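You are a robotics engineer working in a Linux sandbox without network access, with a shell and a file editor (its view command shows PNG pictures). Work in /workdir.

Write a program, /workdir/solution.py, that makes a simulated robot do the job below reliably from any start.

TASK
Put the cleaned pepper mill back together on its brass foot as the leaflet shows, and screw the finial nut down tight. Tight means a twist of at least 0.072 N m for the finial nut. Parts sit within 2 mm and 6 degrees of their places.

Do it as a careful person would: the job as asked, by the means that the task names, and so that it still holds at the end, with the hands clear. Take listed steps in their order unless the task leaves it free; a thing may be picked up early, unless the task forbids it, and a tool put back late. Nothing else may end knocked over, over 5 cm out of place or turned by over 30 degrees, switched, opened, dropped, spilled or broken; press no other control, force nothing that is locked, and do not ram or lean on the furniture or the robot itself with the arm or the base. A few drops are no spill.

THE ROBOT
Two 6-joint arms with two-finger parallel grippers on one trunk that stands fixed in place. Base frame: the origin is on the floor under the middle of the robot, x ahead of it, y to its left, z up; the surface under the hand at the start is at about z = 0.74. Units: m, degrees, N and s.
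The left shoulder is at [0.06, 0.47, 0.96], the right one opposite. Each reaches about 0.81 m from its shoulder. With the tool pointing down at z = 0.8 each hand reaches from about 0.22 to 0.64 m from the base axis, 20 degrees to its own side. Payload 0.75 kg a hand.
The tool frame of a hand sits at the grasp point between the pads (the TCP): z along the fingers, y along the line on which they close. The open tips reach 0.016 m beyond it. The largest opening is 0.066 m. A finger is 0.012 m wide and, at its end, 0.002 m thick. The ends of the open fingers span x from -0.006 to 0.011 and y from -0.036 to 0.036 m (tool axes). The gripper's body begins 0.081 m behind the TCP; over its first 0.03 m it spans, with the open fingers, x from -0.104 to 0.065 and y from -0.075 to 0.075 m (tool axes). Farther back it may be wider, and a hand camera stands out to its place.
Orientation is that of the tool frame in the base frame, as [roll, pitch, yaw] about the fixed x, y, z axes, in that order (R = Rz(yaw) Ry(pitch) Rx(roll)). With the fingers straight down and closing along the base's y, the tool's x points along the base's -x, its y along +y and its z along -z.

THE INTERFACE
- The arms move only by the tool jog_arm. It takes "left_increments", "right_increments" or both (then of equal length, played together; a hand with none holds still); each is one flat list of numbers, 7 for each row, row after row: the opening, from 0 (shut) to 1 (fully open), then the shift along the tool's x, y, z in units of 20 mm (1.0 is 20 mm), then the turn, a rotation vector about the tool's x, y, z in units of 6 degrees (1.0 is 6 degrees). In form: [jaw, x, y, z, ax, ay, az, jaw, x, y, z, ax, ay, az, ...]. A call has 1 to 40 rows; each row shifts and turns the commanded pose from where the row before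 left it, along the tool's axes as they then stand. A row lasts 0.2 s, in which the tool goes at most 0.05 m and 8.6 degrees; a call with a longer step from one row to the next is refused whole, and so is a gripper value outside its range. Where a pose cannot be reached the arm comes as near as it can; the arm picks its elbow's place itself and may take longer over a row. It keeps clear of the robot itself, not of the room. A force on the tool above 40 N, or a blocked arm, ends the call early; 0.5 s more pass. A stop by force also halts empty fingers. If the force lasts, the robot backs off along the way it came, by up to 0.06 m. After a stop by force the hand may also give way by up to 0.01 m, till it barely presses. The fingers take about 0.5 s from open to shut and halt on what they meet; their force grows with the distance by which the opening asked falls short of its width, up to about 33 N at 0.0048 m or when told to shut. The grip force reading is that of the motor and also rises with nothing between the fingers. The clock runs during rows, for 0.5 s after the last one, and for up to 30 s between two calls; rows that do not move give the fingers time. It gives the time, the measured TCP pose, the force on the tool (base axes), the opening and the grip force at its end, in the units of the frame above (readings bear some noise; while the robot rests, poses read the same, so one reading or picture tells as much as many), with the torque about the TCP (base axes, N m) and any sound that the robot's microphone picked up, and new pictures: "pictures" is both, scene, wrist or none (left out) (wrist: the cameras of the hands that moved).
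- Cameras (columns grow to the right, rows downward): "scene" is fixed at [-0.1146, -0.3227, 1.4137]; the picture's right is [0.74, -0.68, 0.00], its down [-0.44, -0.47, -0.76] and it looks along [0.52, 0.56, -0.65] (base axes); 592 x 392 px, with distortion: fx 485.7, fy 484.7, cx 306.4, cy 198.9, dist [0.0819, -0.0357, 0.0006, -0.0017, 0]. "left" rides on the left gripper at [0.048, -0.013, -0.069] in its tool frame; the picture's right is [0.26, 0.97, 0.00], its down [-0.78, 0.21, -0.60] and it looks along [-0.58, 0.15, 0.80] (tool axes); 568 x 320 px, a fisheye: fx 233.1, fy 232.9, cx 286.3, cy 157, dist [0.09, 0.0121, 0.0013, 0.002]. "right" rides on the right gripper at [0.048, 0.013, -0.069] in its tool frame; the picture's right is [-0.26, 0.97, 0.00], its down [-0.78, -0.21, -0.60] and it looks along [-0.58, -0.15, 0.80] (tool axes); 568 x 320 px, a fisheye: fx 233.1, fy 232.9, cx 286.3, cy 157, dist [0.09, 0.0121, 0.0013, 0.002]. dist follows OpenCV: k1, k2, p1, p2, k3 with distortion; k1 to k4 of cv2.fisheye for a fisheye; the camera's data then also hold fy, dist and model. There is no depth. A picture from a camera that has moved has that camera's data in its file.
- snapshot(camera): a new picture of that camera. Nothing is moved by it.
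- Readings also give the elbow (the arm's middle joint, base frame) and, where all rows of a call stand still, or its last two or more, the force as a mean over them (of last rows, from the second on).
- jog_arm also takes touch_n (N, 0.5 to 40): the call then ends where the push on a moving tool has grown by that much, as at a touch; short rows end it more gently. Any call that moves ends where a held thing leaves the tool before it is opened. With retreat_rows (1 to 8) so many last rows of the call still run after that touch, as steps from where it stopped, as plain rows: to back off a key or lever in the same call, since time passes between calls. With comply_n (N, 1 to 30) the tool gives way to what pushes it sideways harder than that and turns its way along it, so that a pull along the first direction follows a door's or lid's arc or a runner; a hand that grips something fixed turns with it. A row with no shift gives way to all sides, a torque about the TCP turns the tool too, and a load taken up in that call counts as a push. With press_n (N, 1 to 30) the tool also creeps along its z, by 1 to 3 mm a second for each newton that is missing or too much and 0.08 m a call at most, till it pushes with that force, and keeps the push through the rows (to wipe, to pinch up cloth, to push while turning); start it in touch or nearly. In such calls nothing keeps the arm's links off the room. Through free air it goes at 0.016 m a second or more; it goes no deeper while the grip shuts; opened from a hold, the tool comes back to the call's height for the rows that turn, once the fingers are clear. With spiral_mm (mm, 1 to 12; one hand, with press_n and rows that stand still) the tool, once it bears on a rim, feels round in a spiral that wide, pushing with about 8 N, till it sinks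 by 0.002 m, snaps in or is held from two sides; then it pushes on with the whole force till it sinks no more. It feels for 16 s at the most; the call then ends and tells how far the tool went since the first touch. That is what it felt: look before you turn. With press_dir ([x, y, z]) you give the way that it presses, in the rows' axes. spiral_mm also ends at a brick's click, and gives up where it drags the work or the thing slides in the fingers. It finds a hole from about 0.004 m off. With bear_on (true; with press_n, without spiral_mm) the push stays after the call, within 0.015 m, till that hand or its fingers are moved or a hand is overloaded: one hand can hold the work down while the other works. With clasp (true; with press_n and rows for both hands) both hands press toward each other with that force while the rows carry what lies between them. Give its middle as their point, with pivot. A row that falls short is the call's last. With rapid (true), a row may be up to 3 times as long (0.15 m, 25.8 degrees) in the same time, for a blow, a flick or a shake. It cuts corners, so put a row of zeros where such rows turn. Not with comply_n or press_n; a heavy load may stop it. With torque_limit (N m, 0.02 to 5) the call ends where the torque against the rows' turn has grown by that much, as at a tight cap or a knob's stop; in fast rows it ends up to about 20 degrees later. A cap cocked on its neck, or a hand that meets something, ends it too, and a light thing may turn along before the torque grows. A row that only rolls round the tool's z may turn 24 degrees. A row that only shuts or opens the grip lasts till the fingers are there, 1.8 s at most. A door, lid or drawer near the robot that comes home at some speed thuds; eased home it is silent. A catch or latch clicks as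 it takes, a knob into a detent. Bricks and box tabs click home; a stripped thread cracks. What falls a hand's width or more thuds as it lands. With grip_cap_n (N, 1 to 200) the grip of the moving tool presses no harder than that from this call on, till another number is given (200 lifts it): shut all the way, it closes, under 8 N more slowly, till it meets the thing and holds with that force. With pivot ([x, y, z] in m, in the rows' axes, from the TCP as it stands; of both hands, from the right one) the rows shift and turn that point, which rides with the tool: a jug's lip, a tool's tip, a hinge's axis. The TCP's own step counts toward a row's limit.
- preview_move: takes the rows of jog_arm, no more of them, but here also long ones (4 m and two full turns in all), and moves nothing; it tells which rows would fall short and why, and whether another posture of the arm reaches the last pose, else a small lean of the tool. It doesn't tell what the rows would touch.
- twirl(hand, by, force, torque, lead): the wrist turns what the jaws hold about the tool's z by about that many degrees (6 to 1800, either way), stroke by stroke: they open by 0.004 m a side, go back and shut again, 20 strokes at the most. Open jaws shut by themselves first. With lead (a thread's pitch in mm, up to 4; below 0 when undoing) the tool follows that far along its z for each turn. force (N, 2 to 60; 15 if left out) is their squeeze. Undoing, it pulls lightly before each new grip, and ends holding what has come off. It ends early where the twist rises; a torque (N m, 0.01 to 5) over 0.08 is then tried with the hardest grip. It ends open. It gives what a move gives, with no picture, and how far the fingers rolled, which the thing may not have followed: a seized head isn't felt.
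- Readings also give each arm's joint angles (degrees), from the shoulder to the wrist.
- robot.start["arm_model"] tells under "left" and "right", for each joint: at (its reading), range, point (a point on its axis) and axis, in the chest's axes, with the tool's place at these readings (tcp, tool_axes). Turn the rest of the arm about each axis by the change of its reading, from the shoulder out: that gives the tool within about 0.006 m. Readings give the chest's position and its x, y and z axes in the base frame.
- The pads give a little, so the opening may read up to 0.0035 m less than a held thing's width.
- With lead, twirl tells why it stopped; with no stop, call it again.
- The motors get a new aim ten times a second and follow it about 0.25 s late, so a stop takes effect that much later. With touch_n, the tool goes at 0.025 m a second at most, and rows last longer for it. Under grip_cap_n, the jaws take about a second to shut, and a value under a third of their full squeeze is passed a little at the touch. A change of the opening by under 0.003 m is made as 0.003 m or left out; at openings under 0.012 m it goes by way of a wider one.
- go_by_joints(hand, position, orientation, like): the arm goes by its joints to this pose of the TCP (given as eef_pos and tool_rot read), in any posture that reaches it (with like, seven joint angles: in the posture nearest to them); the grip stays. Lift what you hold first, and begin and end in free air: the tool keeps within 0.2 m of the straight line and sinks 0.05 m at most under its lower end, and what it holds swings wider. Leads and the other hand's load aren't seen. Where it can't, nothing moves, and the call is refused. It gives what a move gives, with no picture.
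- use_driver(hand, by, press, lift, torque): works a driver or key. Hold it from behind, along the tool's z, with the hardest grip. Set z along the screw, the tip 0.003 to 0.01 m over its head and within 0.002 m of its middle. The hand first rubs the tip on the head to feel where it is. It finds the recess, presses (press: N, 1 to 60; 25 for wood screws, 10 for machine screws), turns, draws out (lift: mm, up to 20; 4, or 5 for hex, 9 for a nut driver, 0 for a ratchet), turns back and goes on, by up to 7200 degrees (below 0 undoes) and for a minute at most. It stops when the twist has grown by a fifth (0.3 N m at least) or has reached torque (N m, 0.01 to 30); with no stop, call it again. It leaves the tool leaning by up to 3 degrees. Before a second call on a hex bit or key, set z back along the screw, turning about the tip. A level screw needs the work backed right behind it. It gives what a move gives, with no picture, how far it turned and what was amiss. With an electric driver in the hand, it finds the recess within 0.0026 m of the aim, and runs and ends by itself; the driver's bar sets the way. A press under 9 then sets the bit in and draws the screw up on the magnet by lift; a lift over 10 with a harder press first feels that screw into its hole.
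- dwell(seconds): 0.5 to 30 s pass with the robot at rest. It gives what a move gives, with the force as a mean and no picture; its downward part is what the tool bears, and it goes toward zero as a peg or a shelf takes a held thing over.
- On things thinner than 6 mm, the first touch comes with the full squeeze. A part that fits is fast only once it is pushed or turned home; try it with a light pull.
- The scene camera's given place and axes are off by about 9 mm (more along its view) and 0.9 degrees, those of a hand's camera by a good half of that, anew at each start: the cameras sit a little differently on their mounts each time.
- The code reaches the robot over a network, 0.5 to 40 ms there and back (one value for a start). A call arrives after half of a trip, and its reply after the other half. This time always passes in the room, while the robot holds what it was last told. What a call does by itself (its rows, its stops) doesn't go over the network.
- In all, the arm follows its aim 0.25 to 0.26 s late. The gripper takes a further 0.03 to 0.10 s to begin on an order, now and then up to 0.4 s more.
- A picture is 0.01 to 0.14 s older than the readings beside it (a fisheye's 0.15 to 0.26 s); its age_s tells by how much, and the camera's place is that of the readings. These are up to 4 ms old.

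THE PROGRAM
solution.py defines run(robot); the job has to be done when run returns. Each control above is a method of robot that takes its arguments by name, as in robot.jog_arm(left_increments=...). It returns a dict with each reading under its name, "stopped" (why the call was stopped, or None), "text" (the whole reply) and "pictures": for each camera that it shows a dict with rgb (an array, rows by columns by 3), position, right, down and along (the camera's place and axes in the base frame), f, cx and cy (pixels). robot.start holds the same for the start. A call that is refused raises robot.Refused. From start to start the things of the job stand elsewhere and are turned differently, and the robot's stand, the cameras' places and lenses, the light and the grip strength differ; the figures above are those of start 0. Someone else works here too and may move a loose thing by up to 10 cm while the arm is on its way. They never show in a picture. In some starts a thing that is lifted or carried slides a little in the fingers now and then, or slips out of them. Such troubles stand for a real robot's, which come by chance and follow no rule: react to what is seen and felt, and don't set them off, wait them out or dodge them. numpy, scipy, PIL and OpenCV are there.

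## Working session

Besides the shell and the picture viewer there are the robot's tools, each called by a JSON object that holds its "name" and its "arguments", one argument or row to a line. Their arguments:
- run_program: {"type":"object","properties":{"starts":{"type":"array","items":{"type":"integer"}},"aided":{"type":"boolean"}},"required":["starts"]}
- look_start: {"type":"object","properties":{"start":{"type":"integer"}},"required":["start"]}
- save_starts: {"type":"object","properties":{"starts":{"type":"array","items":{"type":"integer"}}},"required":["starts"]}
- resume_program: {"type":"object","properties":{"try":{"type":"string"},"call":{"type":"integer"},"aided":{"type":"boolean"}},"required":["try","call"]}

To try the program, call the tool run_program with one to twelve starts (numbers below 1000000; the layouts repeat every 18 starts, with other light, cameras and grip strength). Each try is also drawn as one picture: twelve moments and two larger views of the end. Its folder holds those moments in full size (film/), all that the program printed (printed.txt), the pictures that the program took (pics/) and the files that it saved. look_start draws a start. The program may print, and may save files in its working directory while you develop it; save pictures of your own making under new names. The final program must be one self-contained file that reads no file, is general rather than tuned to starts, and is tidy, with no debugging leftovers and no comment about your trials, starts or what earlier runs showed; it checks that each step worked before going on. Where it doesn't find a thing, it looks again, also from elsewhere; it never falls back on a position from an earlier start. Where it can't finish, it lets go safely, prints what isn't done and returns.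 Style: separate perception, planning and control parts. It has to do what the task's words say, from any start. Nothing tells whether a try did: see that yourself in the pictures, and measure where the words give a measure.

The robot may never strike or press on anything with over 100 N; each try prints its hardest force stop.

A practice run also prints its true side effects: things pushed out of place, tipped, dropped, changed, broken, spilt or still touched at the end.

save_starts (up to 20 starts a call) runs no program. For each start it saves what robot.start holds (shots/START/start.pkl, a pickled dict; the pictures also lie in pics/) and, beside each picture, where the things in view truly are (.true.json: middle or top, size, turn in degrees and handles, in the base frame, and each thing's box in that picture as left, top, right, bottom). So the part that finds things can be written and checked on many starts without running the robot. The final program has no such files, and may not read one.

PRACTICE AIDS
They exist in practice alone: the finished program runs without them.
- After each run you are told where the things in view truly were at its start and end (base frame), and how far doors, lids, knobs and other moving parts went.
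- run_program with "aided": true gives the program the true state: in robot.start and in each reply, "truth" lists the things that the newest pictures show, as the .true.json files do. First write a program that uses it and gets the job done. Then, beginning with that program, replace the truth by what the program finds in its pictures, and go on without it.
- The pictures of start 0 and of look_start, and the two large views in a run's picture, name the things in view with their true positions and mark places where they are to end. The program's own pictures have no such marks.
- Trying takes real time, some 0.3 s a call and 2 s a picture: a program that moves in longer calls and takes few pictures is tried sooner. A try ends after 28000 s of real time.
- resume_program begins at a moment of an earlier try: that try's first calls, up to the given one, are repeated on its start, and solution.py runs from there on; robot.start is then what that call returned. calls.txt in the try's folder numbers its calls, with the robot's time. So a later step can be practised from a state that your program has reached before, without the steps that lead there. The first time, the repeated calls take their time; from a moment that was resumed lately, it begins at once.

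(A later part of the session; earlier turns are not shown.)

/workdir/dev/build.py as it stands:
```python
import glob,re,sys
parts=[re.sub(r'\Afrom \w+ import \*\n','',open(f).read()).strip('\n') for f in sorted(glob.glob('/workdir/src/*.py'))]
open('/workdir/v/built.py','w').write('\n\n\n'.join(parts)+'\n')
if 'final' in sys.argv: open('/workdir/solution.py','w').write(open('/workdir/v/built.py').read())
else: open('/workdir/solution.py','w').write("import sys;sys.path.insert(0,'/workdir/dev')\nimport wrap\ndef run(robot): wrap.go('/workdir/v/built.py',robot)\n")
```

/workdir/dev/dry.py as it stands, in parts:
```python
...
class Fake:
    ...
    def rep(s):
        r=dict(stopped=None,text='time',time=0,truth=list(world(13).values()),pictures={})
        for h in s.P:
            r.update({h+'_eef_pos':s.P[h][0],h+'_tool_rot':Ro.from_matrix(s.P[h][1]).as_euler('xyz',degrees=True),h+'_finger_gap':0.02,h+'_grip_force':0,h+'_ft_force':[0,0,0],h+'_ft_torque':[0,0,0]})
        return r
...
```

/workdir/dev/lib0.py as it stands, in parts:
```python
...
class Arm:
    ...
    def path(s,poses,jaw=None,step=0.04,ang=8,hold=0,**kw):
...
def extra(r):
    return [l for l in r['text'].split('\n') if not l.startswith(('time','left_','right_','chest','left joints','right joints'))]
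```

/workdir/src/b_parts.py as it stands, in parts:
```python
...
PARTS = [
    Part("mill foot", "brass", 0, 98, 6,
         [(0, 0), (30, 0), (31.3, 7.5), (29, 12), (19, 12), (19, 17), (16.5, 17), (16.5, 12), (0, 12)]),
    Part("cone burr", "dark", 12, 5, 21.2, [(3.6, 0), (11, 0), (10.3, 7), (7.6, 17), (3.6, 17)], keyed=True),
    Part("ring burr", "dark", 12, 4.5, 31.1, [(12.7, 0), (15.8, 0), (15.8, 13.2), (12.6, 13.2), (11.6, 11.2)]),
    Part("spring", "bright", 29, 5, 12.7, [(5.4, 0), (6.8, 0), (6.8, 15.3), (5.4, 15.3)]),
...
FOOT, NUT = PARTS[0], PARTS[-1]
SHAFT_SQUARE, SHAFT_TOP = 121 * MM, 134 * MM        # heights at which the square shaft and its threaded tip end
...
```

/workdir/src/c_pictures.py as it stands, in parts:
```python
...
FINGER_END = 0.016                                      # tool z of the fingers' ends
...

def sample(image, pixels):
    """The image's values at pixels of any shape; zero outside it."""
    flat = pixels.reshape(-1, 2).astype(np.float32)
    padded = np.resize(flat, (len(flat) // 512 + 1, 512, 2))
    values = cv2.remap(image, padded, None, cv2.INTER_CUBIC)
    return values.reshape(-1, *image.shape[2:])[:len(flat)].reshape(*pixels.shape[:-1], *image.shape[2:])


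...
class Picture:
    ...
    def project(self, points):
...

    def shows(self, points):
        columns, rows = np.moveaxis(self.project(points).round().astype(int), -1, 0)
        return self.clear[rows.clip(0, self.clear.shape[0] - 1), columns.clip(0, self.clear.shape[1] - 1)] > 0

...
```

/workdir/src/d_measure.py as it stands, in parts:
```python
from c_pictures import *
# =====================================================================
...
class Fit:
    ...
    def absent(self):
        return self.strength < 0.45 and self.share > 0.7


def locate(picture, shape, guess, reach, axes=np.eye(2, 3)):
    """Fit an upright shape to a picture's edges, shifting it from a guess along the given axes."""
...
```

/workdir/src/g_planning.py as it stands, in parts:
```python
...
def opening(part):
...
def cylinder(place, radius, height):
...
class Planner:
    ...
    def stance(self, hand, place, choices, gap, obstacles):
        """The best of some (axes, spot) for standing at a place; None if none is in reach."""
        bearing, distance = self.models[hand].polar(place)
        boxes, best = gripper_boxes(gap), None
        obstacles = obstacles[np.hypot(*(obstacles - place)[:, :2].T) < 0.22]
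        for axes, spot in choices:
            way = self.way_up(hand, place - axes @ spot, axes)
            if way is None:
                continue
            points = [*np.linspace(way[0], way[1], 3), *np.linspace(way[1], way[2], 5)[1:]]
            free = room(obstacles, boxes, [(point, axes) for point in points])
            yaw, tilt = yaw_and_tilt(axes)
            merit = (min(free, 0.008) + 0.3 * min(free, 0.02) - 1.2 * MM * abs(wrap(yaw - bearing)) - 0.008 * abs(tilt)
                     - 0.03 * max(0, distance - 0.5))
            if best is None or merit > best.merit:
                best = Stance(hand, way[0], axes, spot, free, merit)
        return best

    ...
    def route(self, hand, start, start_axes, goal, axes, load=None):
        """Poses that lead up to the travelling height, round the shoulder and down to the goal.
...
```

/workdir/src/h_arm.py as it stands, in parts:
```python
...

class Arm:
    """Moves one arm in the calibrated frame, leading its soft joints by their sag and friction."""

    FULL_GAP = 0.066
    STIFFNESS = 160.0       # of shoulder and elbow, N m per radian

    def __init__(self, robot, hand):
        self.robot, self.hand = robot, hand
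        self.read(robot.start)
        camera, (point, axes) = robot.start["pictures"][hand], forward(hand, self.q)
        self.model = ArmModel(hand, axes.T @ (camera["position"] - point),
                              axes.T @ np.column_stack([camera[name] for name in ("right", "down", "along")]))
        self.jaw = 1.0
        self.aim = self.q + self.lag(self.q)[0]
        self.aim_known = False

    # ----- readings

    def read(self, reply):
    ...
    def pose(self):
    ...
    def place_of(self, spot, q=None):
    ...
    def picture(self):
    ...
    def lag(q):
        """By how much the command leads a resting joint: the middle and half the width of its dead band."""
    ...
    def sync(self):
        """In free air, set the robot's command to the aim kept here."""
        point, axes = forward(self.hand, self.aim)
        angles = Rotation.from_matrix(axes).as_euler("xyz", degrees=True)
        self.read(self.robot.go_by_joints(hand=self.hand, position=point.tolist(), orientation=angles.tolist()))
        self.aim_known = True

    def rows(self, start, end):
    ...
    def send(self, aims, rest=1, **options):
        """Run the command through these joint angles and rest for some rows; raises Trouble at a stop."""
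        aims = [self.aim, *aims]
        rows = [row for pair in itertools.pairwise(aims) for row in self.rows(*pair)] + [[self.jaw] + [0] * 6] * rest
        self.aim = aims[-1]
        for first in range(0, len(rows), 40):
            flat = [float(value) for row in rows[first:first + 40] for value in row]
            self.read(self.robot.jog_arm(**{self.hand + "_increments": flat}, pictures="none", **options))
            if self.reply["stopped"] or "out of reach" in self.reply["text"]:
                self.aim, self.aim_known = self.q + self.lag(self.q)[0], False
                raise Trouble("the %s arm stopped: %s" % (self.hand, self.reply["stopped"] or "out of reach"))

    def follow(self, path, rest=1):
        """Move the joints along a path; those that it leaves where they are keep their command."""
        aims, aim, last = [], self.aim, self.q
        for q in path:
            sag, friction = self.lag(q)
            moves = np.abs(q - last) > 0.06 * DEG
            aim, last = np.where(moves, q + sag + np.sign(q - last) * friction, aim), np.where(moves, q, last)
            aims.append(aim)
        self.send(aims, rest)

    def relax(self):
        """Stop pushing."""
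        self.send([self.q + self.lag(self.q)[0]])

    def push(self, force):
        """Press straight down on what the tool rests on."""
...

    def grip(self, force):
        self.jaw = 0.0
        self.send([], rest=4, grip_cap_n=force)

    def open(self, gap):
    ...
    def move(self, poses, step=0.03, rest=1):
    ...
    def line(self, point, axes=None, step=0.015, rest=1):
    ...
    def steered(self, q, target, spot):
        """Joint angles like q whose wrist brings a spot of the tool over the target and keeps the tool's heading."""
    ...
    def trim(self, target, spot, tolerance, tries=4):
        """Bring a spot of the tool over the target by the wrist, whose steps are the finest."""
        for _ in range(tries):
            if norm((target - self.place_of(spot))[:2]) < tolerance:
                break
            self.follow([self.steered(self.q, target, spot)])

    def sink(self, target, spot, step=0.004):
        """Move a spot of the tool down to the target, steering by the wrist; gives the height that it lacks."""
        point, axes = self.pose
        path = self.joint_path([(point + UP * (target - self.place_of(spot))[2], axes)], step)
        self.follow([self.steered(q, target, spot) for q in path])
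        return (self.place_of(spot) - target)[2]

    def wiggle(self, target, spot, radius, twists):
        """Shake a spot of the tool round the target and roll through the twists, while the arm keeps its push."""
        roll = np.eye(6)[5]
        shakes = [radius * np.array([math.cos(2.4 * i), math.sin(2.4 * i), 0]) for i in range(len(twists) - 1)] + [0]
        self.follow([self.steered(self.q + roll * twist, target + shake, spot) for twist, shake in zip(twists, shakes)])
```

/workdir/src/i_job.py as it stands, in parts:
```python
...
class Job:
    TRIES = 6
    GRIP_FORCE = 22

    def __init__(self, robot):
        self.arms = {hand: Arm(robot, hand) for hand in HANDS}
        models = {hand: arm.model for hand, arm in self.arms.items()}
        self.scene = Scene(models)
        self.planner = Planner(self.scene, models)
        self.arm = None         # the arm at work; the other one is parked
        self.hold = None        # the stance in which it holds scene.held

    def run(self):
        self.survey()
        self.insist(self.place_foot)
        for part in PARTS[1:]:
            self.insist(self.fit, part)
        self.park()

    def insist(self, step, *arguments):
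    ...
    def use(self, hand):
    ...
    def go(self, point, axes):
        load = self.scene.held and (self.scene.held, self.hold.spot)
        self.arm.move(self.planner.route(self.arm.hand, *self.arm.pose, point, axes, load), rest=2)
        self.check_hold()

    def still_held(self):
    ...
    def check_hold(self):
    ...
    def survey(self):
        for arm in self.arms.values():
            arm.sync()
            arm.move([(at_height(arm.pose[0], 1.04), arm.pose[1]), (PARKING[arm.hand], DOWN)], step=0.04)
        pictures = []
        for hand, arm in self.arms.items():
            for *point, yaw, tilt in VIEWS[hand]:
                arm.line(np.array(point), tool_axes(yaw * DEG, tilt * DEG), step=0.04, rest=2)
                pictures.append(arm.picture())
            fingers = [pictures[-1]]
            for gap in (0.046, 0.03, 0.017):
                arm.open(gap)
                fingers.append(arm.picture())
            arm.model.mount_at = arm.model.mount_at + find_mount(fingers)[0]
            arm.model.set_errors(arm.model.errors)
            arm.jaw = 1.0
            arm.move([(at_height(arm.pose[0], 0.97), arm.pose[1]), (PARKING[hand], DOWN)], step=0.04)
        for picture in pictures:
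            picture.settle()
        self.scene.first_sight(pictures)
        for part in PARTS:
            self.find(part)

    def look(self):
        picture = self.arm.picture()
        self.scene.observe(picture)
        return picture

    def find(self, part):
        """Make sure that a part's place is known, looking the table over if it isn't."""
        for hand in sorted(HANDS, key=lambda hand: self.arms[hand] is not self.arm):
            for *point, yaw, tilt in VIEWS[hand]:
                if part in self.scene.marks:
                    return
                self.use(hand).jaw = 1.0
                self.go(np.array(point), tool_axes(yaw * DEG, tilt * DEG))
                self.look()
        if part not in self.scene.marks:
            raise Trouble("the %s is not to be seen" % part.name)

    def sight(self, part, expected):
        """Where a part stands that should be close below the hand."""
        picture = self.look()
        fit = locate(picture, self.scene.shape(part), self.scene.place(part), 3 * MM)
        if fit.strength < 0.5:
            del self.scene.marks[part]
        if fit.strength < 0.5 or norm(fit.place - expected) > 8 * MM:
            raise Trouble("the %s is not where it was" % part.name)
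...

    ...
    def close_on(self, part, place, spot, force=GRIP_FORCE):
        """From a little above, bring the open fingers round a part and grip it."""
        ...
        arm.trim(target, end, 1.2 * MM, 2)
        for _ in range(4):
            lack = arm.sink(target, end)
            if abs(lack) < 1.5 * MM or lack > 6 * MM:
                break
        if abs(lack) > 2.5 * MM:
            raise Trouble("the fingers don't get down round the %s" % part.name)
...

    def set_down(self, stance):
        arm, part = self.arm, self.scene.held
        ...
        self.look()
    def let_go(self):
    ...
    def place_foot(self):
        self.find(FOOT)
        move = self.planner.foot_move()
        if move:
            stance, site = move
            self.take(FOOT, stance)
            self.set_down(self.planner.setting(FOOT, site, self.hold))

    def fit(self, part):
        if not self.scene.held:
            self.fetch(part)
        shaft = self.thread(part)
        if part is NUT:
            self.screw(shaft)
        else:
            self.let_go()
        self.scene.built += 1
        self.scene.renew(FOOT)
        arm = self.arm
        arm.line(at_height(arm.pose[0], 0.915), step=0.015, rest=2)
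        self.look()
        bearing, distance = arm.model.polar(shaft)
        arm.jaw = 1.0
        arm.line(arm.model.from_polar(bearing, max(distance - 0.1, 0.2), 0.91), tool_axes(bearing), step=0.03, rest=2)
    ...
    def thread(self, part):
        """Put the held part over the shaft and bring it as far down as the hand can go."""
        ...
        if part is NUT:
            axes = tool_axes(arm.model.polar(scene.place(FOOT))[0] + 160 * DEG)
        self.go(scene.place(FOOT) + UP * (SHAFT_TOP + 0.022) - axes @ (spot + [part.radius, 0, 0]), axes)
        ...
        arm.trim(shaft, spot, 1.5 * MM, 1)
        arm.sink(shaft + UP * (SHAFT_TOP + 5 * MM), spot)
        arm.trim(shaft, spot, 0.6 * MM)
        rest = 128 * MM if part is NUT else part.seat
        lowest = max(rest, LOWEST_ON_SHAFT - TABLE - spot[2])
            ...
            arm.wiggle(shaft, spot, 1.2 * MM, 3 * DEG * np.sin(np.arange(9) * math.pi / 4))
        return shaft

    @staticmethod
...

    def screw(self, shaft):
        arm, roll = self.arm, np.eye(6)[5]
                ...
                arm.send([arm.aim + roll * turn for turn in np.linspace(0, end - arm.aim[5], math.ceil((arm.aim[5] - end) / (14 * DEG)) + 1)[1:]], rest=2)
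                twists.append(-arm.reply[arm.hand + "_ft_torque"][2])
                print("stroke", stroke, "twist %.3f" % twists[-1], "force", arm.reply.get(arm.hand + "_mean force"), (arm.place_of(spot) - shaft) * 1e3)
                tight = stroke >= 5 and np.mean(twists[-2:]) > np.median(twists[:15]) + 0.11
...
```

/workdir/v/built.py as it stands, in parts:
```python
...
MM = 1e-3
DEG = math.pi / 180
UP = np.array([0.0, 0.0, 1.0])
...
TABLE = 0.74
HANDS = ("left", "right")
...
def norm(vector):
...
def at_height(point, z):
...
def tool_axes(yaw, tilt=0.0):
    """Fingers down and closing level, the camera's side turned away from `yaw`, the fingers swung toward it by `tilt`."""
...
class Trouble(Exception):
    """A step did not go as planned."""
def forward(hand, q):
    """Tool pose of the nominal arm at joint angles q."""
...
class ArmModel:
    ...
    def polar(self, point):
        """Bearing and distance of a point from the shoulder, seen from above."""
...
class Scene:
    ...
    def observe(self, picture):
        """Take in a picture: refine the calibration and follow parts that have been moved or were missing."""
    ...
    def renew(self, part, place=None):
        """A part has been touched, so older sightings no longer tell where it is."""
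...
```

```bash
cd /workdir; python - <<'E'
import pickle
s=pickle.load(open('shots/0/start.pkl','rb'));print([k for k in s])
import re
def sub(f,a,b,n=1):
    t=open(f).read();assert t.count(a)>=1,(f,a);open(f,'w').write(t.replace(a,b) if n==0 else t.replace(a,b,n))
f='src/h_arm.py'
sub(f,'''        self.aim_known = False

    # ----- readings''','''        self.ways = np.zeros(6)     # the direction in which each joint last moved

    # ----- readings''')
sub(f,'''        """In free air, set the robot's command to the aim kept here."""
        point, axes = forward(self.hand, self.aim)
        angles = Rotation.from_matrix(axes).as_euler("xyz", degrees=True)
        self.read(self.robot.go_by_joints(hand=self.hand, position=point.tolist(), orientation=angles.tolist()))
        self.aim_known = True
''','''        """In free air, set the robot's command to the aim kept here, from which it slowly drifts."""
        point, axes = forward(self.hand, self.aim)
        angles = Rotation.from_matrix(axes).as_euler("xyz", degrees=True)
        self.read(self.robot.go_by_joints(hand=self.hand, position=point.tolist(), orientation=angles.tolist(),
                                          like=[float(angle) for angle in self.reply[self.hand + "_joint angles"]]))
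''')
sub(f,"self.aim, self.aim_known = self.q + self.lag(self.q)[0], False","self.aim, self.ways = self.q + self.lag(self.q)[0], np.zeros(6)")
sub(f,'''    def follow(self, path, rest=1):
        """Move the joints along a path; those that it leaves where they are keep their command."""
        aims, aim, last = [], self.aim, self.q
        for q in path:
            sag, friction = self.lag(q)
            moves = np.abs(q - last) > 0.06 * DEG
            aim, last = np.where(moves, q + sag + np.sign(q - last) * friction, aim), np.where(moves, q, last)
            aims.append(aim)
        self.send(aims, rest)

    def relax(self):
        """Stop pushing."""
''','''    def follow(self, path, rest=1, steady=False):
        """Move the joints along a path; those that it leaves where they are keep their command.

        steady: a joint that goes on as it last went keeps the lead that it has now, which is finer in free air
        """
        sag, friction = self.lag(self.q)
        surplus = steady * np.clip(self.aim - self.q - sag - self.ways * friction, -0.5 * DEG, 0.5 * DEG)
        aims, aim, last = [], self.aim, self.q
        for q in path:
            sag, friction = self.lag(q)
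            moves = np.abs(q - last) > 0.05 * DEG
            ways = np.where(moves, np.sign(q - last), self.ways)
            surplus, self.ways = surplus * (ways == self.ways), ways
            aim, last = np.where(moves, q + sag + ways * friction + surplus, aim), np.where(moves, q, last)
            aims.append(aim)
        self.send(aims, rest)

    def relax(self):
        """Stop pushing."""
        self.ways = np.zeros(6)
''')
sub(f,"STIFFNESS = 160.0 ","STIFFNESS = 220.0 ")
sub(f,'''    def grip(self, force):''','''    def roll(self, angle):
        """Roll the wrist to this angle while the arm keeps its push; gives the twist that it then reads."""
        turns = np.linspace(0, angle - self.aim[5], math.ceil(abs(angle - self.aim[5]) / (14 * DEG)) + 1)[1:]
        self.ways[5] = np.sign(angle - self.aim[5])
        self.send([self.aim + turn * ROLL for turn in turns], rest=2)
        return self.reply[self.hand + "_ft_torque"][2]

    def grip(self, force):''')
sub(f,'''class Arm:''','''ROLL = np.eye(6)[5]


class Arm:''')
sub(f,"self.follow([self.steered(self.q, target, spot)])","self.follow([self.steered(self.q, target, spot)], steady=True)")
sub(f,"def sink(self, target, spot, step=0.004):","def sink(self, target, spot, steady=False):")
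sub(f,"axes)], step)\n        self.follow([self.steered(q, target, spot) for q in path])","axes)], 4 * MM)\n        self.follow([self.steered(q, target, spot) for q in path], steady=steady)")
sub(f,"        roll = np.eye(6)[5]\n","")
sub(f,"self.q + roll * twist","self.q + ROLL * twist")
f='src/d_measure.py'
sub(f,"self.strength < 0.45 and","self.strength < 0.3 and")
f='src/c_pictures.py'
sub(f,'''    def shows(self, points):''','''    def hide(self, points):
        """Leave out the pixels behind a thing with these corners."""
        cv2.fillConvexPoly(self.clear, cv2.convexHull(self.project(points).round().astype(np.int32)), 0)

    def shows(self, points):''')
f='src/g_planning.py'
t=open(f).read();m=re.search(r'def cylinder.*?\n\n\n',t,re.S);open(f,'w').write(t.replace(m.group(0),''))
sub('src/c_pictures.py','def sample(image',m.group(0)+'def sample(image')
f='src/i_job.py'
t=open(f).read()
a=t.index('    def screw(self, shaft):')
t=t[:a]+'''    # ----- the nut

    def tighten(self):
        """Turn the nut stroke by stroke till the wrist feels that it is tight."""
        arm, scene = self.arm, self.scene
        self.find(FOOT)
        place = scene.place(FOOT)
        axes = tool_axes(arm.model.polar(place)[0] + self.STROKE)
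        spot = np.array([0.7 * MM, 0, FINGER_END + NUT.grip])
        arm.jaw = opening(NUT) / arm.FULL_GAP
        self.go(place + UP * (SHAFT_TOP + 0.02) - axes @ spot, axes)
        place = self.sight(FOOT, place)
        for _ in range(self.STROKES):
            place = at_height(place, TABLE + max(NUT.seat, NUT_RESTS - PITCH * self.turns))
            arm.line(place + UP * 8 * MM - axes @ spot, axes, rest=2)
            fit = locate(arm.picture(), NUT.shape, place, 6 * MM)
            if fit.absent:
                raise Trouble("the %s is not on the shaft" % NUT.name)
            self.close_on(NUT, fit.place, spot, self.HARDEST_GRIP)
            tight = self.stroke()
            place = arm.place_of(spot)
            scene.renew(FOOT, place)
            arm.relax()
            arm.open(opening(NUT))
            if tight:
                return
            arm.roll(self.STROKE)
            arm.sync()
        raise Trouble("the %s doesn't get tight" % NUT.name)

    def stroke(self):
        """Turn the held nut once through the wrist's range; tells whether it is tight.

        The mill stands free, so the twist is limited by its friction on the mat, which grows with the push.
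        """
        arm, risen = self.arm, []
        arm.push(self.push if len(self.twists) > 16 else 4)
        while arm.aim[5] > -self.STROKE + 10 * DEG:
            start = arm.aim[5]
            twist = arm.roll(max(start - (20 if risen else 80) * DEG, -self.STROKE))
            self.turns += (start - arm.aim[5]) / (2 * math.pi)
            print("turns %.1f twist %.2f" % (self.turns, twist), arm.reply[arm.hand + "_ft_force"][2], arm.place_of(np.array([0, 0, FINGER_END])) * 1e3)
            if arm.place_of([0, 0, FINGER_END])[2] < TABLE + NUT.seat + 1 * MM:
                return False
            rise = twist - np.median(self.twists[:16]) if len(self.twists) >= 8 else 0
            self.twists.append(twist)
            risen = risen + [rise] if np.mean(risen + [rise]) > 0.045 else []
            if len(risen) == 4:
                if np.mean(risen) > 1.4 * TIGHT:
                    print("The nut is tight with a twist of about %.2f N m." % np.mean(risen))
                    return True
                self.push, risen = min(self.push + 2, 14), []
                arm.push(self.push)
        return False


def run(robot):
    Job(robot).run()
'''
open(f,'w').write(t)
sub(f,'''    GRIP_FORCE = 22
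''','''    GRIP_FORCE, HARDEST_GRIP = 22, 60
    STROKE, STROKES = 160 * DEG, 14         # the wrist rolls this far to each side; so many times at most
''')
sub(f,'''in which it holds scene.held
''','''in which it holds scene.held
        self.turns, self.twists, self.push = 0.0, [], 8     # the nut's turns, the twists read in them, the push for the last
''')
sub(f,'''        for part in PARTS[1:]:
            self.insist(self.fit, part)
''','''        while self.scene.built < len(PARTS):
            self.insist(self.fit, PARTS[self.scene.built])
        self.insist(self.tighten)
        self.inspect()
''')
sub(f,'''        self.arm.move(self.planner.route(self.arm.hand, *self.arm.pose, point, axes, load), rest=2)
        self.check_hold()
''','''        *way, goal = self.planner.route(self.arm.hand, *self.arm.pose, point, axes, load)
        self.arm.move(way)
        self.arm.sync()
        self.check_hold()
        self.arm.move([goal], rest=2)
        self.check_hold()
''')
sub(f,'''        picture = self.arm.picture()
        self.scene.observe(picture)
''','''        picture, part = self.arm.picture(), self.scene.held
        if part:
            picture.hide(cylinder(self.arm.place_of(self.hold.spot) - UP * 2 * MM, part.radius + 2 * MM, part.height + 3 * MM))
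        self.scene.observe(picture)
''')
sub(f,'''                self.use(hand).jaw = 1.0
''','''                self.use(hand).jaw = 0.0 if self.scene.held else 1.0
''')
sub(f,'''        for hand in sorted(HANDS, key=lambda hand: self.arms[hand] is not self.arm):
''','''        for hand in sorted(HANDS, key=lambda hand: self.arms[hand] is not self.arm)[:1 if self.scene.held else 2]:
''')
sub(f,'''self.scene.place(part), 3 * MM)
        if fit.strength < 0.5:
            del self.scene.marks[part]
        if fit.strength < 0.5 or norm(fit.place - expected) > 8 * MM:''','''self.scene.place(part), 9 * MM)
        if fit.absent:
            del self.scene.marks[part]
        if fit.absent or norm(fit.place - expected) > 8 * MM:''')
sub(f,'''        for _ in range(4):
            lack = arm.sink(target, end)
            if abs(lack) < 1.5 * MM or lack > 6 * MM:
                break
        if abs(lack) > 2.5 * MM:''','''        lack = arm.sink(target + UP * 3 * MM, end) + 3 * MM
        for _ in range(4):
            if 1.2 * MM < lack < 8 * MM:
                lack = arm.sink(target, end, steady=True)
        if abs(lack) > 3 * MM:''')
sub(f,'''        shaft = self.thread(part)
        if part is NUT:
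            self.screw(shaft)
        else:
            self.let_go()
        self.scene.built += 1
        self.scene.renew(FOOT)
        arm = self.arm
        arm.line(at_height(arm.pose[0], 0.915), step=0.015, rest=2)
        self.look()
        bearing, distance = arm.model.polar(shaft)
''','''        self.find(FOOT)
        self.thread(part)
        if part is NUT:
            self.stroke()
        self.let_go()
        self.scene.built += 1
        self.scene.renew(FOOT)
        if part is not NUT:
            self.inspect()

    def inspect(self):
        arm = self.arm
        arm.line(at_height(arm.pose[0], 0.92), step=0.015, rest=2)
        self.look()
        bearing, distance = arm.model.polar(self.scene.place(FOOT))
''')
sub(f,'''        arm.picture()
        arm.line(scene''','''        self.sight(FOOT, scene.place(FOOT))
        arm.line(scene''')
sub(f,"+ 160 * DEG)","+ self.STROKE)")
sub(f,"arm.sink(shaft + UP * (SHAFT_TOP + 5 * MM), spot)","arm.sink(shaft + UP * (SHAFT_TOP + 7 * MM), spot)")
sub(f,"rest = 128 * MM if","rest = NUT_RESTS if")
sub(f,"        return shaft\n","")
f='src/b_parts.py'
t=open(f).read();t=re.sub(r'SHAFT_TIP = .*\n','''NUT_RESTS, PITCH = 128 * MM, 0.8 * MM               # the nut's height before its thread takes, and its way per turn
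TIGHT = 0.072                                       # N m
''',t);open(f,'w').write(t)
E
cat > dev/wrap.py <<'E'
"""development wrapper: logs calls, pictures and truth around the real program"""
import sys,pickle,traceback,glob,os,json;sys.path[:0]=['/workdir/dev']
import numpy as np
np.set_printoptions(precision=1,suppress=True,linewidth=200)
SKIP={'run','go','insist','_send','_picture','g','<lambda>','<module>','follow','move','send','picture','main','<listcomp>','resume','f'}
class Counted:
    def __init__(s,r,n=0): s.r=r;s.n=n;s.start=r.start;s.Refused=r.Refused
    def __getattr__(s,k):
        def f(**a): s.n+=1;return getattr(s.r,k)(**a)
        return f
def dump(G,job,robot,name):
    class P(pickle.Pickler):
        def persistent_id(s,o):
            if isinstance(o,G['Part']): return o.name
            if o is robot: return 'robot'
    P(open('state_%s_%d.pkl'%(name.replace(' ',''),robot.n),'wb')).dump(job)
def load(G,robot,path):
    class U(pickle.Unpickler):
        def persistent_load(s,i): return robot if i=='robot' else [p for p in G['PARTS'] if p.name==i][0]
    return U(open(path,'rb')).load()
cur={}
def install(G,robot):
    LOG=[];Arm=G['Arm'];Job=G['Job'];cur['log']=LOG
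    def where():
        return '/'.join(f.name for f in traceback.extract_stack()[:-2] if f.filename=='prog.py' and f.name not in SKIP)
    send=Arm.send;picture=Arm.picture;init=Job.__init__
    def _init(s,*a): init(s,*a);cur['job']=s
    def _send(s,*a,**k):
        try: return send(s,*a,**k)
        finally:
            j=cur['job'];r=s.reply
            LOG.append(dict(k='move',w=where(),h=s.hand,t=r['time'],n=robot.n,aim=s.aim,q=s.q,gap=s.gap,pose=s.pose,f=r[s.hand+'_ft_force'],mf=r.get(s.hand+'_mean force'),tq=r[s.hand+'_ft_torque'],built=j.scene.built,held=j.scene.held and j.scene.held.name,spot=j.hold and j.hold.spot))
            x=[l[:110] for l in r['text'].split('\n') if not l.startswith(('time','left_','right_','chest','left joints','right joints','stops so far'))]
            if x: print('  ! %.0f'%r['time'],where(),x)
    def _picture(s):
        got={}
        class R:
            def snapshot(_,**k): got.update(robot.snapshot(**k));return got
        s.robot=R()
        try: p=picture(s)
        finally: s.robot=robot
        j=cur['job'];d=dict(got['pictures'][s.hand]);d['rgb']=G['cv2'].imencode('.png',d['rgb'])[1]
        tr={t['name']:t for t in got.get('truth',[])}
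        LOG.append(dict(k='pic',w=where(),h=s.hand,t=s.reply['time'],n=robot.n,q=s.q,gap=s.gap,data=d,truth=tr,model=(s.model.mount_at,s.model.mount_axes,s.model.errors),built=j.scene.built,held=j.scene.held and j.scene.held.name,spot=j.hold and j.hold.spot,marks={p.name:m.place for p,m in j.scene.marks.items()}))
        return p
    Arm.send=_send;Arm.picture=_picture;Job.__init__=_init
    side=open('trace.txt','w')
    def now(): return max(A.reply['time'] for A in cur['job'].arms.values())
    def _print(*a):
        t=' '.join(map(str,a));print('%.0f'%now(),t,file=side,flush=True)
        if not t.startswith(('turns','#')): print('%.0f'%now(),t,flush=True)
    G['print']=_print
    def trace(name,save=False):
        f=getattr(Job,name)
        def g(s,*a,**k):
            d=[x.name if hasattr(x,'name') else '%s yaw %.0f tilt %.0f room %.0f at %s'%(x.hand,*np.degrees(G['yaw_and_tilt'](x.axes)),x.room*1e3,np.round(x.point[:2]*100)) for x in a if hasattr(x,'name') or hasattr(x,'room')]
            if save: dump(G,s,robot,name+str(s.scene.built))
            else: _print('#',name,*d)
            return f(s,*a,**k)
        setattr(Job,name,g)
    for n in ('take','set_down','thread'):
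        if hasattr(Job,n): trace(n)
    for n in ('fit','tighten','recover','place_foot','inspect'):
        if hasattr(Job,n): trace(n,True)
    return LOG
def go(path,robot,main=None,state=None):
    import types;m=types.ModuleType('prog');sys.modules['prog']=m;G=m.__dict__
    src=open(path).read();open('prog.py','w').write(src)
    robot=Counted(robot,int(state[:-4].split('_')[-1]) if state else 0)
    exec(compile(src,'prog.py','exec'),G);LOG=install(G,robot)
    try:
        if state: cur['job']=load(G,robot,state);main(G,cur['job'])
        elif main: main(G,robot)
        else: G['run'](robot)
    except Exception as e: print('ENDED',repr(e),[(f.name,f.lineno) for f in traceback.extract_tb(e.__traceback__)[-4:]])
    finally:
        pickle.dump(LOG,open('log.pkl','wb'));print('calls',robot.n)
E
python dev/build.py; python -c "import sys;sys.path.insert(0,'v');import built"; free -m
```

```text
['stopped', 'text', 'time', 'left_eef_pos', 'left_tool_rot', 'left_ft_force', 'left_ft_torque', 'left_finger_gap', 'left_grip_force', 'left_joint angles', 'left_elbow', 'right_eef_pos', 'right_tool_rot', 'right_ft_force', 'right_ft_torque', 'right_finger_gap', 'right_grip_force', 'right_joint angles', 'right_elbow', 'chest position', 'chest axes', 'pictures', 'arm_model']
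               total        used        free      shared  buff/cache   available
Mem:            3984         374        3407          13         427        3610
Swap:              0           0           0
```

{"name": "run_program", "arguments": {
  "starts": [0,1,2,3,4,5,6,13],
  "aided": true
}}

```text
start 0: the program ran to its end; ended at 846 s after 619 calls; force stops 0; side effects: none; picture: runs/021_start0/film.png
truly, at the start (base frame, m): mill foot middle [0.406, 0.215, 0.807], turned 147.0 degrees; cone burr middle [0.49, 0.203, 0.749], turned 158.0 degrees; ring burr middle [0.307, 0.099, 0.747], turned 117.0 degrees; spring middle [0.526, 0.352, 0.748], turned -53.0 degrees; shaft guide middle [0.301, 0.209, 0.744], turned 18.0 degrees; tall barrel middle [0.31, 0.408, 0.764], turned -67.0 degrees; brass band middle [0.3, -0.099, 0.746], turned -149.0 degrees; short barrel middle [0.448, 0.016, 0.754], turned -85.0 degrees; drive plate middle [0.532, 0.047, 0.746], turned 134.0 degrees; mill head middle [0.452, 0.33, 0.756], turned -45.0 degrees; finial nut middle [0.528, 0.132, 0.75], turned -85.0 degrees; pepper mill leaflet middle [0.675, 0.217, 0.873], turned -91.0 degrees
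truly, at the end (base frame, m): mill foot middle [0.385, 0.227, 0.807], turned 60.0 degrees; tall barrel middle [0.385, 0.228, 0.776], turned 169.0 degrees; brass band middle [0.385, 0.228, 0.8], turned 147.0 degrees; short barrel middle [0.385, 0.228, 0.815], turned -56.0 degrees; mill head middle [0.385, 0.228, 0.847], turned 169.0 degrees; finial nut middle [0.385, 0.227, 0.873], turned 28.0 degrees; blue napkin middle [0.4, -0.411, 0.759], its own corners [[0.316, -0.414, 0.75], [0.394, -0.519, 0.742], [0.442, -0.312, 0.76], [0.369, -0.293, 0.743]], 21% lying open; folded orange t-shirt middle [0.362, 0.815, 0.771], turned -89.0 degrees; folded orange t-shirt middle [0.365, 0.819, 0.75], turned -91.0 degrees
835 The nut is tight with a twist of about 0.13 N m.
calls 619

start 1: the program ran to its end; ended at 970 s after 712 calls; force stops 0; side effects: none; picture: runs/021_start1/film.png
truly, at the start (base frame, m): mill foot middle [0.447, 0.105, 0.807], turned -99.0 degrees; cone burr middle [0.224, 0.123, 0.749], turned 37.0 degrees; ring burr middle [0.236, 0.198, 0.747], turned -37.0 degrees; spring middle [0.423, -0.086, 0.748], turned -62.0 degrees; shaft guide middle [0.282, 0.063, 0.744], turned 82.0 degrees; tall barrel middle [0.318, 0.16, 0.764], turned -7.0 degrees; brass band middle [0.432, -0.024, 0.746], turned -116.0 degrees; short barrel middle [0.328, -0.104, 0.754], turned -179.0 degrees; drive plate middle [0.275, 0.286, 0.746], turned 174.0 degrees; mill head middle [0.371, 0.249, 0.756], turned -124.0 degrees; finial nut middle [0.412, 0.37, 0.75], turned 13.0 degrees; pepper mill leaflet middle [0.614, 0.09, 0.873], turned -91.0 degrees
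truly, at the end (base frame, m): mill foot middle [0.236, 0.007, 0.807], turned -128.0 degrees; tall barrel middle [0.236, 0.007, 0.776], turned 7.0 degrees; brass band middle [0.235, 0.007, 0.8], turned -174.0 degrees; short barrel middle [0.235, 0.007, 0.815], turned 170.0 degrees; mill head middle [0.236, 0.007, 0.847], turned -168.0 degrees; finial nut middle [0.236, 0.007, 0.873], turned 61.0 degrees; blue napkin middle [0.35, -0.461, 0.759], its own corners [[0.266, -0.463, 0.75], [0.344, -0.569, 0.742], [0.392, -0.362, 0.76], [0.32, -0.343, 0.743]], 21% lying open; folded orange t-shirt middle [0.312, 0.765, 0.771], turned -89.0 degrees; folded orange t-shirt middle [0.315, 0.769, 0.75], turned -91.0 degrees
304 Trying again, since the tall barrel is not where it was
312 Trying again, since the tall barrel is not where it was
322 Trying again, since the tall barrel is not where it was
330 Trying again, since the tall barrel is not where it was
469 Trying again, since the brass band sticks 0 mm above its place
958 The nut is tight with a twist of about 0.12 N m.
calls 712

start 2: the program ran to its end; ended at 627 s after 525 calls; force stops 0; side effects: none; picture: runs/021_start2/film.png
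truly, at the start (base frame, m): mill foot middle [0.493, 0.209, 0.807], turned 115.0 degrees; cone burr middle [0.395, 0.151, 0.749], turned 91.0 degrees; ring burr middle [0.36, 0.028, 0.747], turned -175.0 degrees; spring middle [0.43, 0.413, 0.748], turned -140.0 degrees; shaft guide middle [0.456, 0.123, 0.744], turned 46.0 degrees; tall barrel middle [0.327, 0.433, 0.764], turned 59.0 degrees; brass band middle [0.528, -0.114, 0.746], turned -92.0 degrees; short barrel middle [0.453, 0.047, 0.754], turned 5.0 degrees; drive plate middle [0.359, -0.079, 0.746], turned -168.0 degrees; mill head middle [0.312, 0.211, 0.756], turned -43.0 degrees; finial nut middle [0.423, 0.231, 0.75], turned 86.0 degrees; blue napkin middle [0.4, -0.411, 0.759], its own corners [[0.316, -0.414, 0.75], [0.394, -0.519, 0.742], [0.442, -0.312, 0.76], [0.369, -0.293, 0.743]], 21% lying open; pepper mill leaflet middle [0.674, 0.082, 0.873], turned -90.0 degrees
truly, at the end (base frame, m): mill foot middle [0.493, 0.209, 0.807], turned 115.0 degrees; cone burr middle [0.494, 0.209, 0.76], turned 113.0 degrees; ring burr middle [0.494, 0.208, 0.759], turned -133.0 degrees; shaft guide middle [0.493, 0.209, 0.789], turned 86.0 degrees; tall barrel middle [0.532, 0.302, 0.767], turned -68.0 degrees; brass band middle [0.528, -0.114, 0.746], turned -92.0 degrees; short barrel middle [0.453, 0.047, 0.754], turned 5.0 degrees; drive plate middle [0.359, -0.079, 0.746], turned -168.0 degrees; mill head middle [0.312, 0.211, 0.756], turned -43.0 degrees; finial nut middle [0.423, 0.231, 0.75], turned 86.0 degrees; blue napkin middle [0.4, -0.411, 0.759], its own corners [[0.316, -0.414, 0.75], [0.394, -0.519, 0.742], [0.442, -0.312, 0.76], [0.369, -0.293, 0.743]], 21% lying open; pepper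 mill leaflet middle [0.674, 0.082, 0.873], turned -90.0 degrees; folded orange t-shirt middle [0.362, 0.815, 0.771], turned -89.0 degrees; folded orange t-shirt middle [0.365, 0.819, 0.75], turned -91.0 degrees
  ! 259 fit/thread ['heard: thud', 'stopped in row 14 (left hand): the held thing left the tool; the commanded pose is now the measured one']
259 Trying again, since the left arm stopped: stopped in row 14 (left hand): the held thing left the tool; the commanded pose is now the measured one
331 Trying again, since the tall barrel is not to be seen
404 Trying again, since the tall barrel is not to be seen
477 Trying again, since the tall barrel is not to be seen
550 Trying again, since the tall barrel is not to be seen
624 Trying again, since the tall barrel is not to be seen
ENDED Trouble('g failed 6 times') [('go', 74), ('run', 1466), ('run', 1153), ('insist', 1165)]
calls 525

start 3: the program ran to its end; ended at 779 s after 585 calls; force stops 0; side effects: none; picture: runs/021_start3/film.png
truly, at the start (base frame, m): mill foot middle [0.312, 0.234, 0.807], turned 97.0 degrees; cone burr middle [0.455, 0.169, 0.749], turned -139.0 degrees; ring burr middle [0.464, 0.065, 0.747], turned 124.0 degrees; spring middle [0.389, 0.148, 0.748], turned 145.0 degrees; shaft guide middle [0.404, -0.108, 0.744], turned 130.0 degrees; tall barrel middle [0.301, 0.396, 0.764], turned 47.0 degrees; brass band middle [0.41, -0.027, 0.746], turned -111.0 degrees; short barrel middle [0.522, -0.168, 0.754], turned -31.0 degrees; drive plate middle [0.405, 0.096, 0.746], turned -5.0 degrees; mill head middle [0.466, 0.294, 0.756], turned 30.0 degrees; finial nut middle [0.397, 0.34, 0.75], turned 149.0 degrees; pepper mill leaflet middle [0.673, 0.158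, 0.873], turned -90.0 degrees
truly, at the end (base frame, m): mill foot middle [0.285, 0.015, 0.807], turned 116.0 degrees; tall barrel middle [0.285, 0.015, 0.776], turned 40.0 degrees; brass band middle [0.286, 0.015, 0.8], turned -59.0 degrees; short barrel middle [0.286, 0.015, 0.815], turned 37.0 degrees; mill head middle [0.285, 0.015, 0.847], turned 21.0 degrees; finial nut middle [0.285, 0.015, 0.873], turned -110.0 degrees; blue napkin middle [0.4, -0.411, 0.759], its own corners [[0.316, -0.414, 0.75], [0.394, -0.519, 0.742], [0.442, -0.312, 0.76], [0.369, -0.293, 0.743]], 21% lying open
767 The nut is tight with a twist of about 0.14 N m.
calls 585

start 4: the program ran to its end; ended at 1136 s after 840 calls; force stops 0; side effects: none; picture: runs/021_start4/film.png
truly, at the start (base frame, m): mill foot middle [0.372, 0.281, 0.807], turned 112.0 degrees; cone burr middle [0.451, 0.042, 0.749], turned -145.0 degrees; ring burr middle [0.526, -0.053, 0.747], turned -147.0 degrees; spring middle [0.293, 0.361, 0.748], turned -134.0 degrees; shaft guide middle [0.31, 0.027, 0.744], turned -146.0 degrees; tall barrel middle [0.409, 0.154, 0.764], turned 142.0 degrees; brass band middle [0.344, -0.124, 0.746], turned -63.0 degrees; short barrel middle [0.448, -0.065, 0.754], turned -113.0 degrees; drive plate middle [0.445, -0.204, 0.746], turned -100.0 degrees; mill head middle [0.508, 0.131, 0.756], turned 167.0 degrees; finial nut middle [0.27, 0.306, 0.75], turned -65.0 degrees; pepper mill leaflet middle [0.683, 0.141, 0.873], turned -89.0 degrees; blue napkin middle [0.4, -0.411, 0.759], its own corners [[0.316, -0.413, 0.75], [0.394, -0.519, 0.742], [0.442, -0.312, 0.76], [0.37, -0.293, 0.743]], 21% lying open
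truly, at the end (base frame, m): mill foot middle [0.317, 0.307, 0.807], turned -64.0 degrees; tall barrel middle [0.317, 0.307, 0.776], turned -19.0 degrees; brass band middle [0.318, 0.307, 0.8], turned 168.0 degrees; short barrel middle [0.318, 0.306, 0.815], turned 122.0 degrees; mill head middle [0.317, 0.307, 0.847], turned 19.0 degrees; finial nut middle [0.317, 0.307, 0.873], turned -116.0 degrees; blue napkin middle [0.4, -0.411, 0.759], its own corners [[0.316, -0.413, 0.75], [0.394, -0.519, 0.742], [0.442, -0.312, 0.76], [0.37, -0.293, 0.743]], 21% lying open; folded orange t-shirt middle [0.362, 0.815, 0.771], turned -89.0 degrees; folded orange t-shirt middle [0.365, 0.82, 0.75], turned -91.0 degrees
448 Trying again, since the fingers don't get down round the short barrel
1021 Trying again, since the finial nut doesn't get tight
1126 The nut is tight with a twist of about 0.19 N m.
calls 840

start 5: the program ran to its end; ended at 306 s after 243 calls; force stops 0; side effects: pm barrel is still touched; picture: runs/021_start5/film.png
truly, at the start (base frame, m): mill foot middle [0.563, -0.039, 0.807], turned 46.0 degrees; cone burr middle [0.435, 0.026, 0.749], turned 116.0 degrees; ring burr middle [0.48, 0.334, 0.747], turned 68.0 degrees; spring middle [0.492, 0.157, 0.748], turned 176.0 degrees; shaft guide middle [0.449, 0.263, 0.744], turned 70.0 degrees; tall barrel middle [0.561, 0.415, 0.764], turned 175.0 degrees; brass band middle [0.372, -0.081, 0.746], turned 94.0 degrees; short barrel middle [0.417, 0.098, 0.754], turned -79.0 degrees; drive plate middle [0.332, 0.079, 0.746], turned -112.0 degrees; mill head middle [0.513, 0.097, 0.756], turned -11.0 degrees; finial nut middle [0.519, 0.25, 0.75], turned -137.0 degrees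; pepper mill leaflet middle [0.731, 0.221, 0.873], turned -91.0 degrees; blue napkin middle [0.45, -0.361, 0.759], its own corners [[0.366, -0.364, 0.75], [0.444, -0.469, 0.742], [0.492, -0.262, 0.76], [0.419, -0.243, 0.743]], 21% lying open
truly, at the end (base frame, m): mill foot middle [0.339, -0.004, 0.807], turned 55.0 degrees; cone burr middle [0.339, -0.004, 0.76], turned 145.0 degrees; ring burr middle [0.339, -0.004, 0.759], turned 27.0 degrees; spring middle [0.339, -0.005, 0.777], turned -173.0 degrees; shaft guide middle [0.339, -0.004, 0.789], turned 39.0 degrees; tall barrel middle [0.346, -0.018, 0.932], turned 167.0 degrees; brass band middle [0.372, -0.081, 0.746], turned 94.0 degrees; short barrel middle [0.417, 0.098, 0.754], turned -79.0 degrees; drive plate middle [0.332, 0.079, 0.746], turned -112.0 degrees; mill head middle [0.513, 0.097, 0.756], turned -11.0 degrees; finial nut middle [0.519, 0.25, 0.75], turned -137.0 degrees; blue napkin middle [0.45, -0.361, 0.759], its own corners [[0.366, -0.364, 0.75], [0.444, -0.469, 0.742], [0.492, -0.262, 0.76], [0.419, -0.243, 0.743]], 21% lying open
287 Trying again, since a move leaves the left arm's reach
290 Trying again, since a move leaves the left arm's reach
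294 Trying again, since a move leaves the left arm's reach
297 Trying again, since a move leaves the left arm's reach
300 Trying again, since a move leaves the left arm's reach
304 Trying again, since a move leaves the left arm's reach
ENDED Trouble('g failed 6 times') [('go', 74), ('run', 1466), ('run', 1153), ('insist', 1165)]
calls 243

start 6: the program ran to its end; ended at 1233 s after 906 calls; force stops 0; side effects: none; picture: runs/021_start6/film.png
truly, at the start (base frame, m): mill foot middle [0.349, -0.084, 0.807], turned -136.0 degrees; cone burr middle [0.37, 0.352, 0.749], turned -124.0 degrees; ring burr middle [0.258, -0.079, 0.747], turned -57.0 degrees; spring middle [0.471, 0.005, 0.748], turned -127.0 degrees; shaft guide middle [0.558, -0.172, 0.744], turned 101.0 degrees; tall barrel middle [0.295, 0.32, 0.764], turned 92.0 degrees; brass band middle [0.345, -0.191, 0.746], turned 60.0 degrees; short barrel middle [0.342, 0.057, 0.754], turned -90.0 degrees; drive plate middle [0.445, 0.074, 0.746], turned -62.0 degrees; mill head middle [0.248, 0.191, 0.756], turned 179.0 degrees; finial nut middle [0.4, 0.246, 0.75], turned -111.0 degrees; pepper mill leaflet middle [0.626, 0.086, 0.873], turned -91.0 degrees; blue napkin middle [0.35, -0.461, 0.759], its own corners [[0.266, -0.464, 0.75], [0.344, -0.569, 0.742], [0.392, -0.362, 0.76], [0.319, -0.343, 0.743]], 21% lying open
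truly, at the end (base frame, m): mill foot middle [0.203, 0.088, 0.807], turned 11.0 degrees; tall barrel middle [0.203, 0.088, 0.776], turned -119.0 degrees; brass band middle [0.202, 0.087, 0.8], turned 152.0 degrees; short barrel middle [0.202, 0.087, 0.815], turned 85.0 degrees; mill head middle [0.203, 0.088, 0.847], turned -144.0 degrees; finial nut middle [0.203, 0.088, 0.873], turned 63.0 degrees; blue napkin middle [0.35, -0.461, 0.759], its own corners [[0.266, -0.464, 0.75], [0.344, -0.569, 0.742], [0.392, -0.362, 0.76], [0.319, -0.343, 0.743]], 21% lying open
  ! 76 place_foot/take/line ['stopped in row 7 (right hand): the held thing left the tool; the commanded pose is now the measured one']
76 Trying again, since the right arm stopped: stopped in row 7 (right hand): the held thing left the tool; the commanded pose is now the measured one
1000 Trying again, since the finial nut doesn't get tight
1222 The nut is tight with a twist of about 0.10 N m.
calls 906

start 13: the program ran to its end; ended at 879 s after 625 calls; force stops 0; side effects: none; picture: runs/021_start13/film.png
truly, at the start (base frame, m): mill foot middle [0.444, 0.077, 0.807], turned -33.0 degrees; cone burr middle [0.463, 0.162, 0.749], turned 61.0 degrees; ring burr middle [0.232, -0.036, 0.747], turned -77.0 degrees; spring middle [0.453, 0.373, 0.748], turned -167.0 degrees; shaft guide middle [0.305, 0.139, 0.744], turned 67.0 degrees; tall barrel middle [0.28, 0.233, 0.764], turned -15.0 degrees; brass band middle [0.382, 0.188, 0.746], turned 30.0 degrees; short barrel middle [0.455, -0.096, 0.754], turned 108.0 degrees; drive plate middle [0.519, -0.174, 0.746], turned -111.0 degrees; mill head middle [0.349, 0.406, 0.756], turned -34.0 degrees; finial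 nut middle [0.371, 0.046, 0.75], turned -2.0 degrees; pepper mill leaflet middle [0.62, 0.087, 0.873], turned -90.0 degrees; blue napkin middle [0.35, -0.461, 0.759], its own corners [[0.266, -0.464, 0.75], [0.344, -0.569, 0.742], [0.392, -0.362, 0.76], [0.319, -0.343, 0.743]], 21% lying open
truly, at the end (base frame, m): mill foot middle [0.238, 0.072, 0.807], turned -16.0 degrees; tall barrel middle [0.237, 0.071, 0.776], turned 58.0 degrees; brass band middle [0.237, 0.072, 0.8], turned 102.0 degrees; short barrel middle [0.236, 0.071, 0.815], turned 34.0 degrees; mill head middle [0.238, 0.072, 0.847], turned -53.0 degrees; finial nut middle [0.238, 0.072, 0.873], turned 106.0 degrees; blue napkin middle [0.35, -0.461, 0.759], its own corners [[0.266, -0.464, 0.75], [0.344, -0.569, 0.742], [0.392, -0.362, 0.76], [0.319, -0.343, 0.743]], 21% lying open; folded orange t-shirt middle [0.312, 0.765, 0.771], turned -89.0 degrees; folded orange t-shirt middle [0.315, 0.769, 0.75], turned -91.0 degrees
868 The nut is tight with a twist of about 0.12 N m.
calls 625
```

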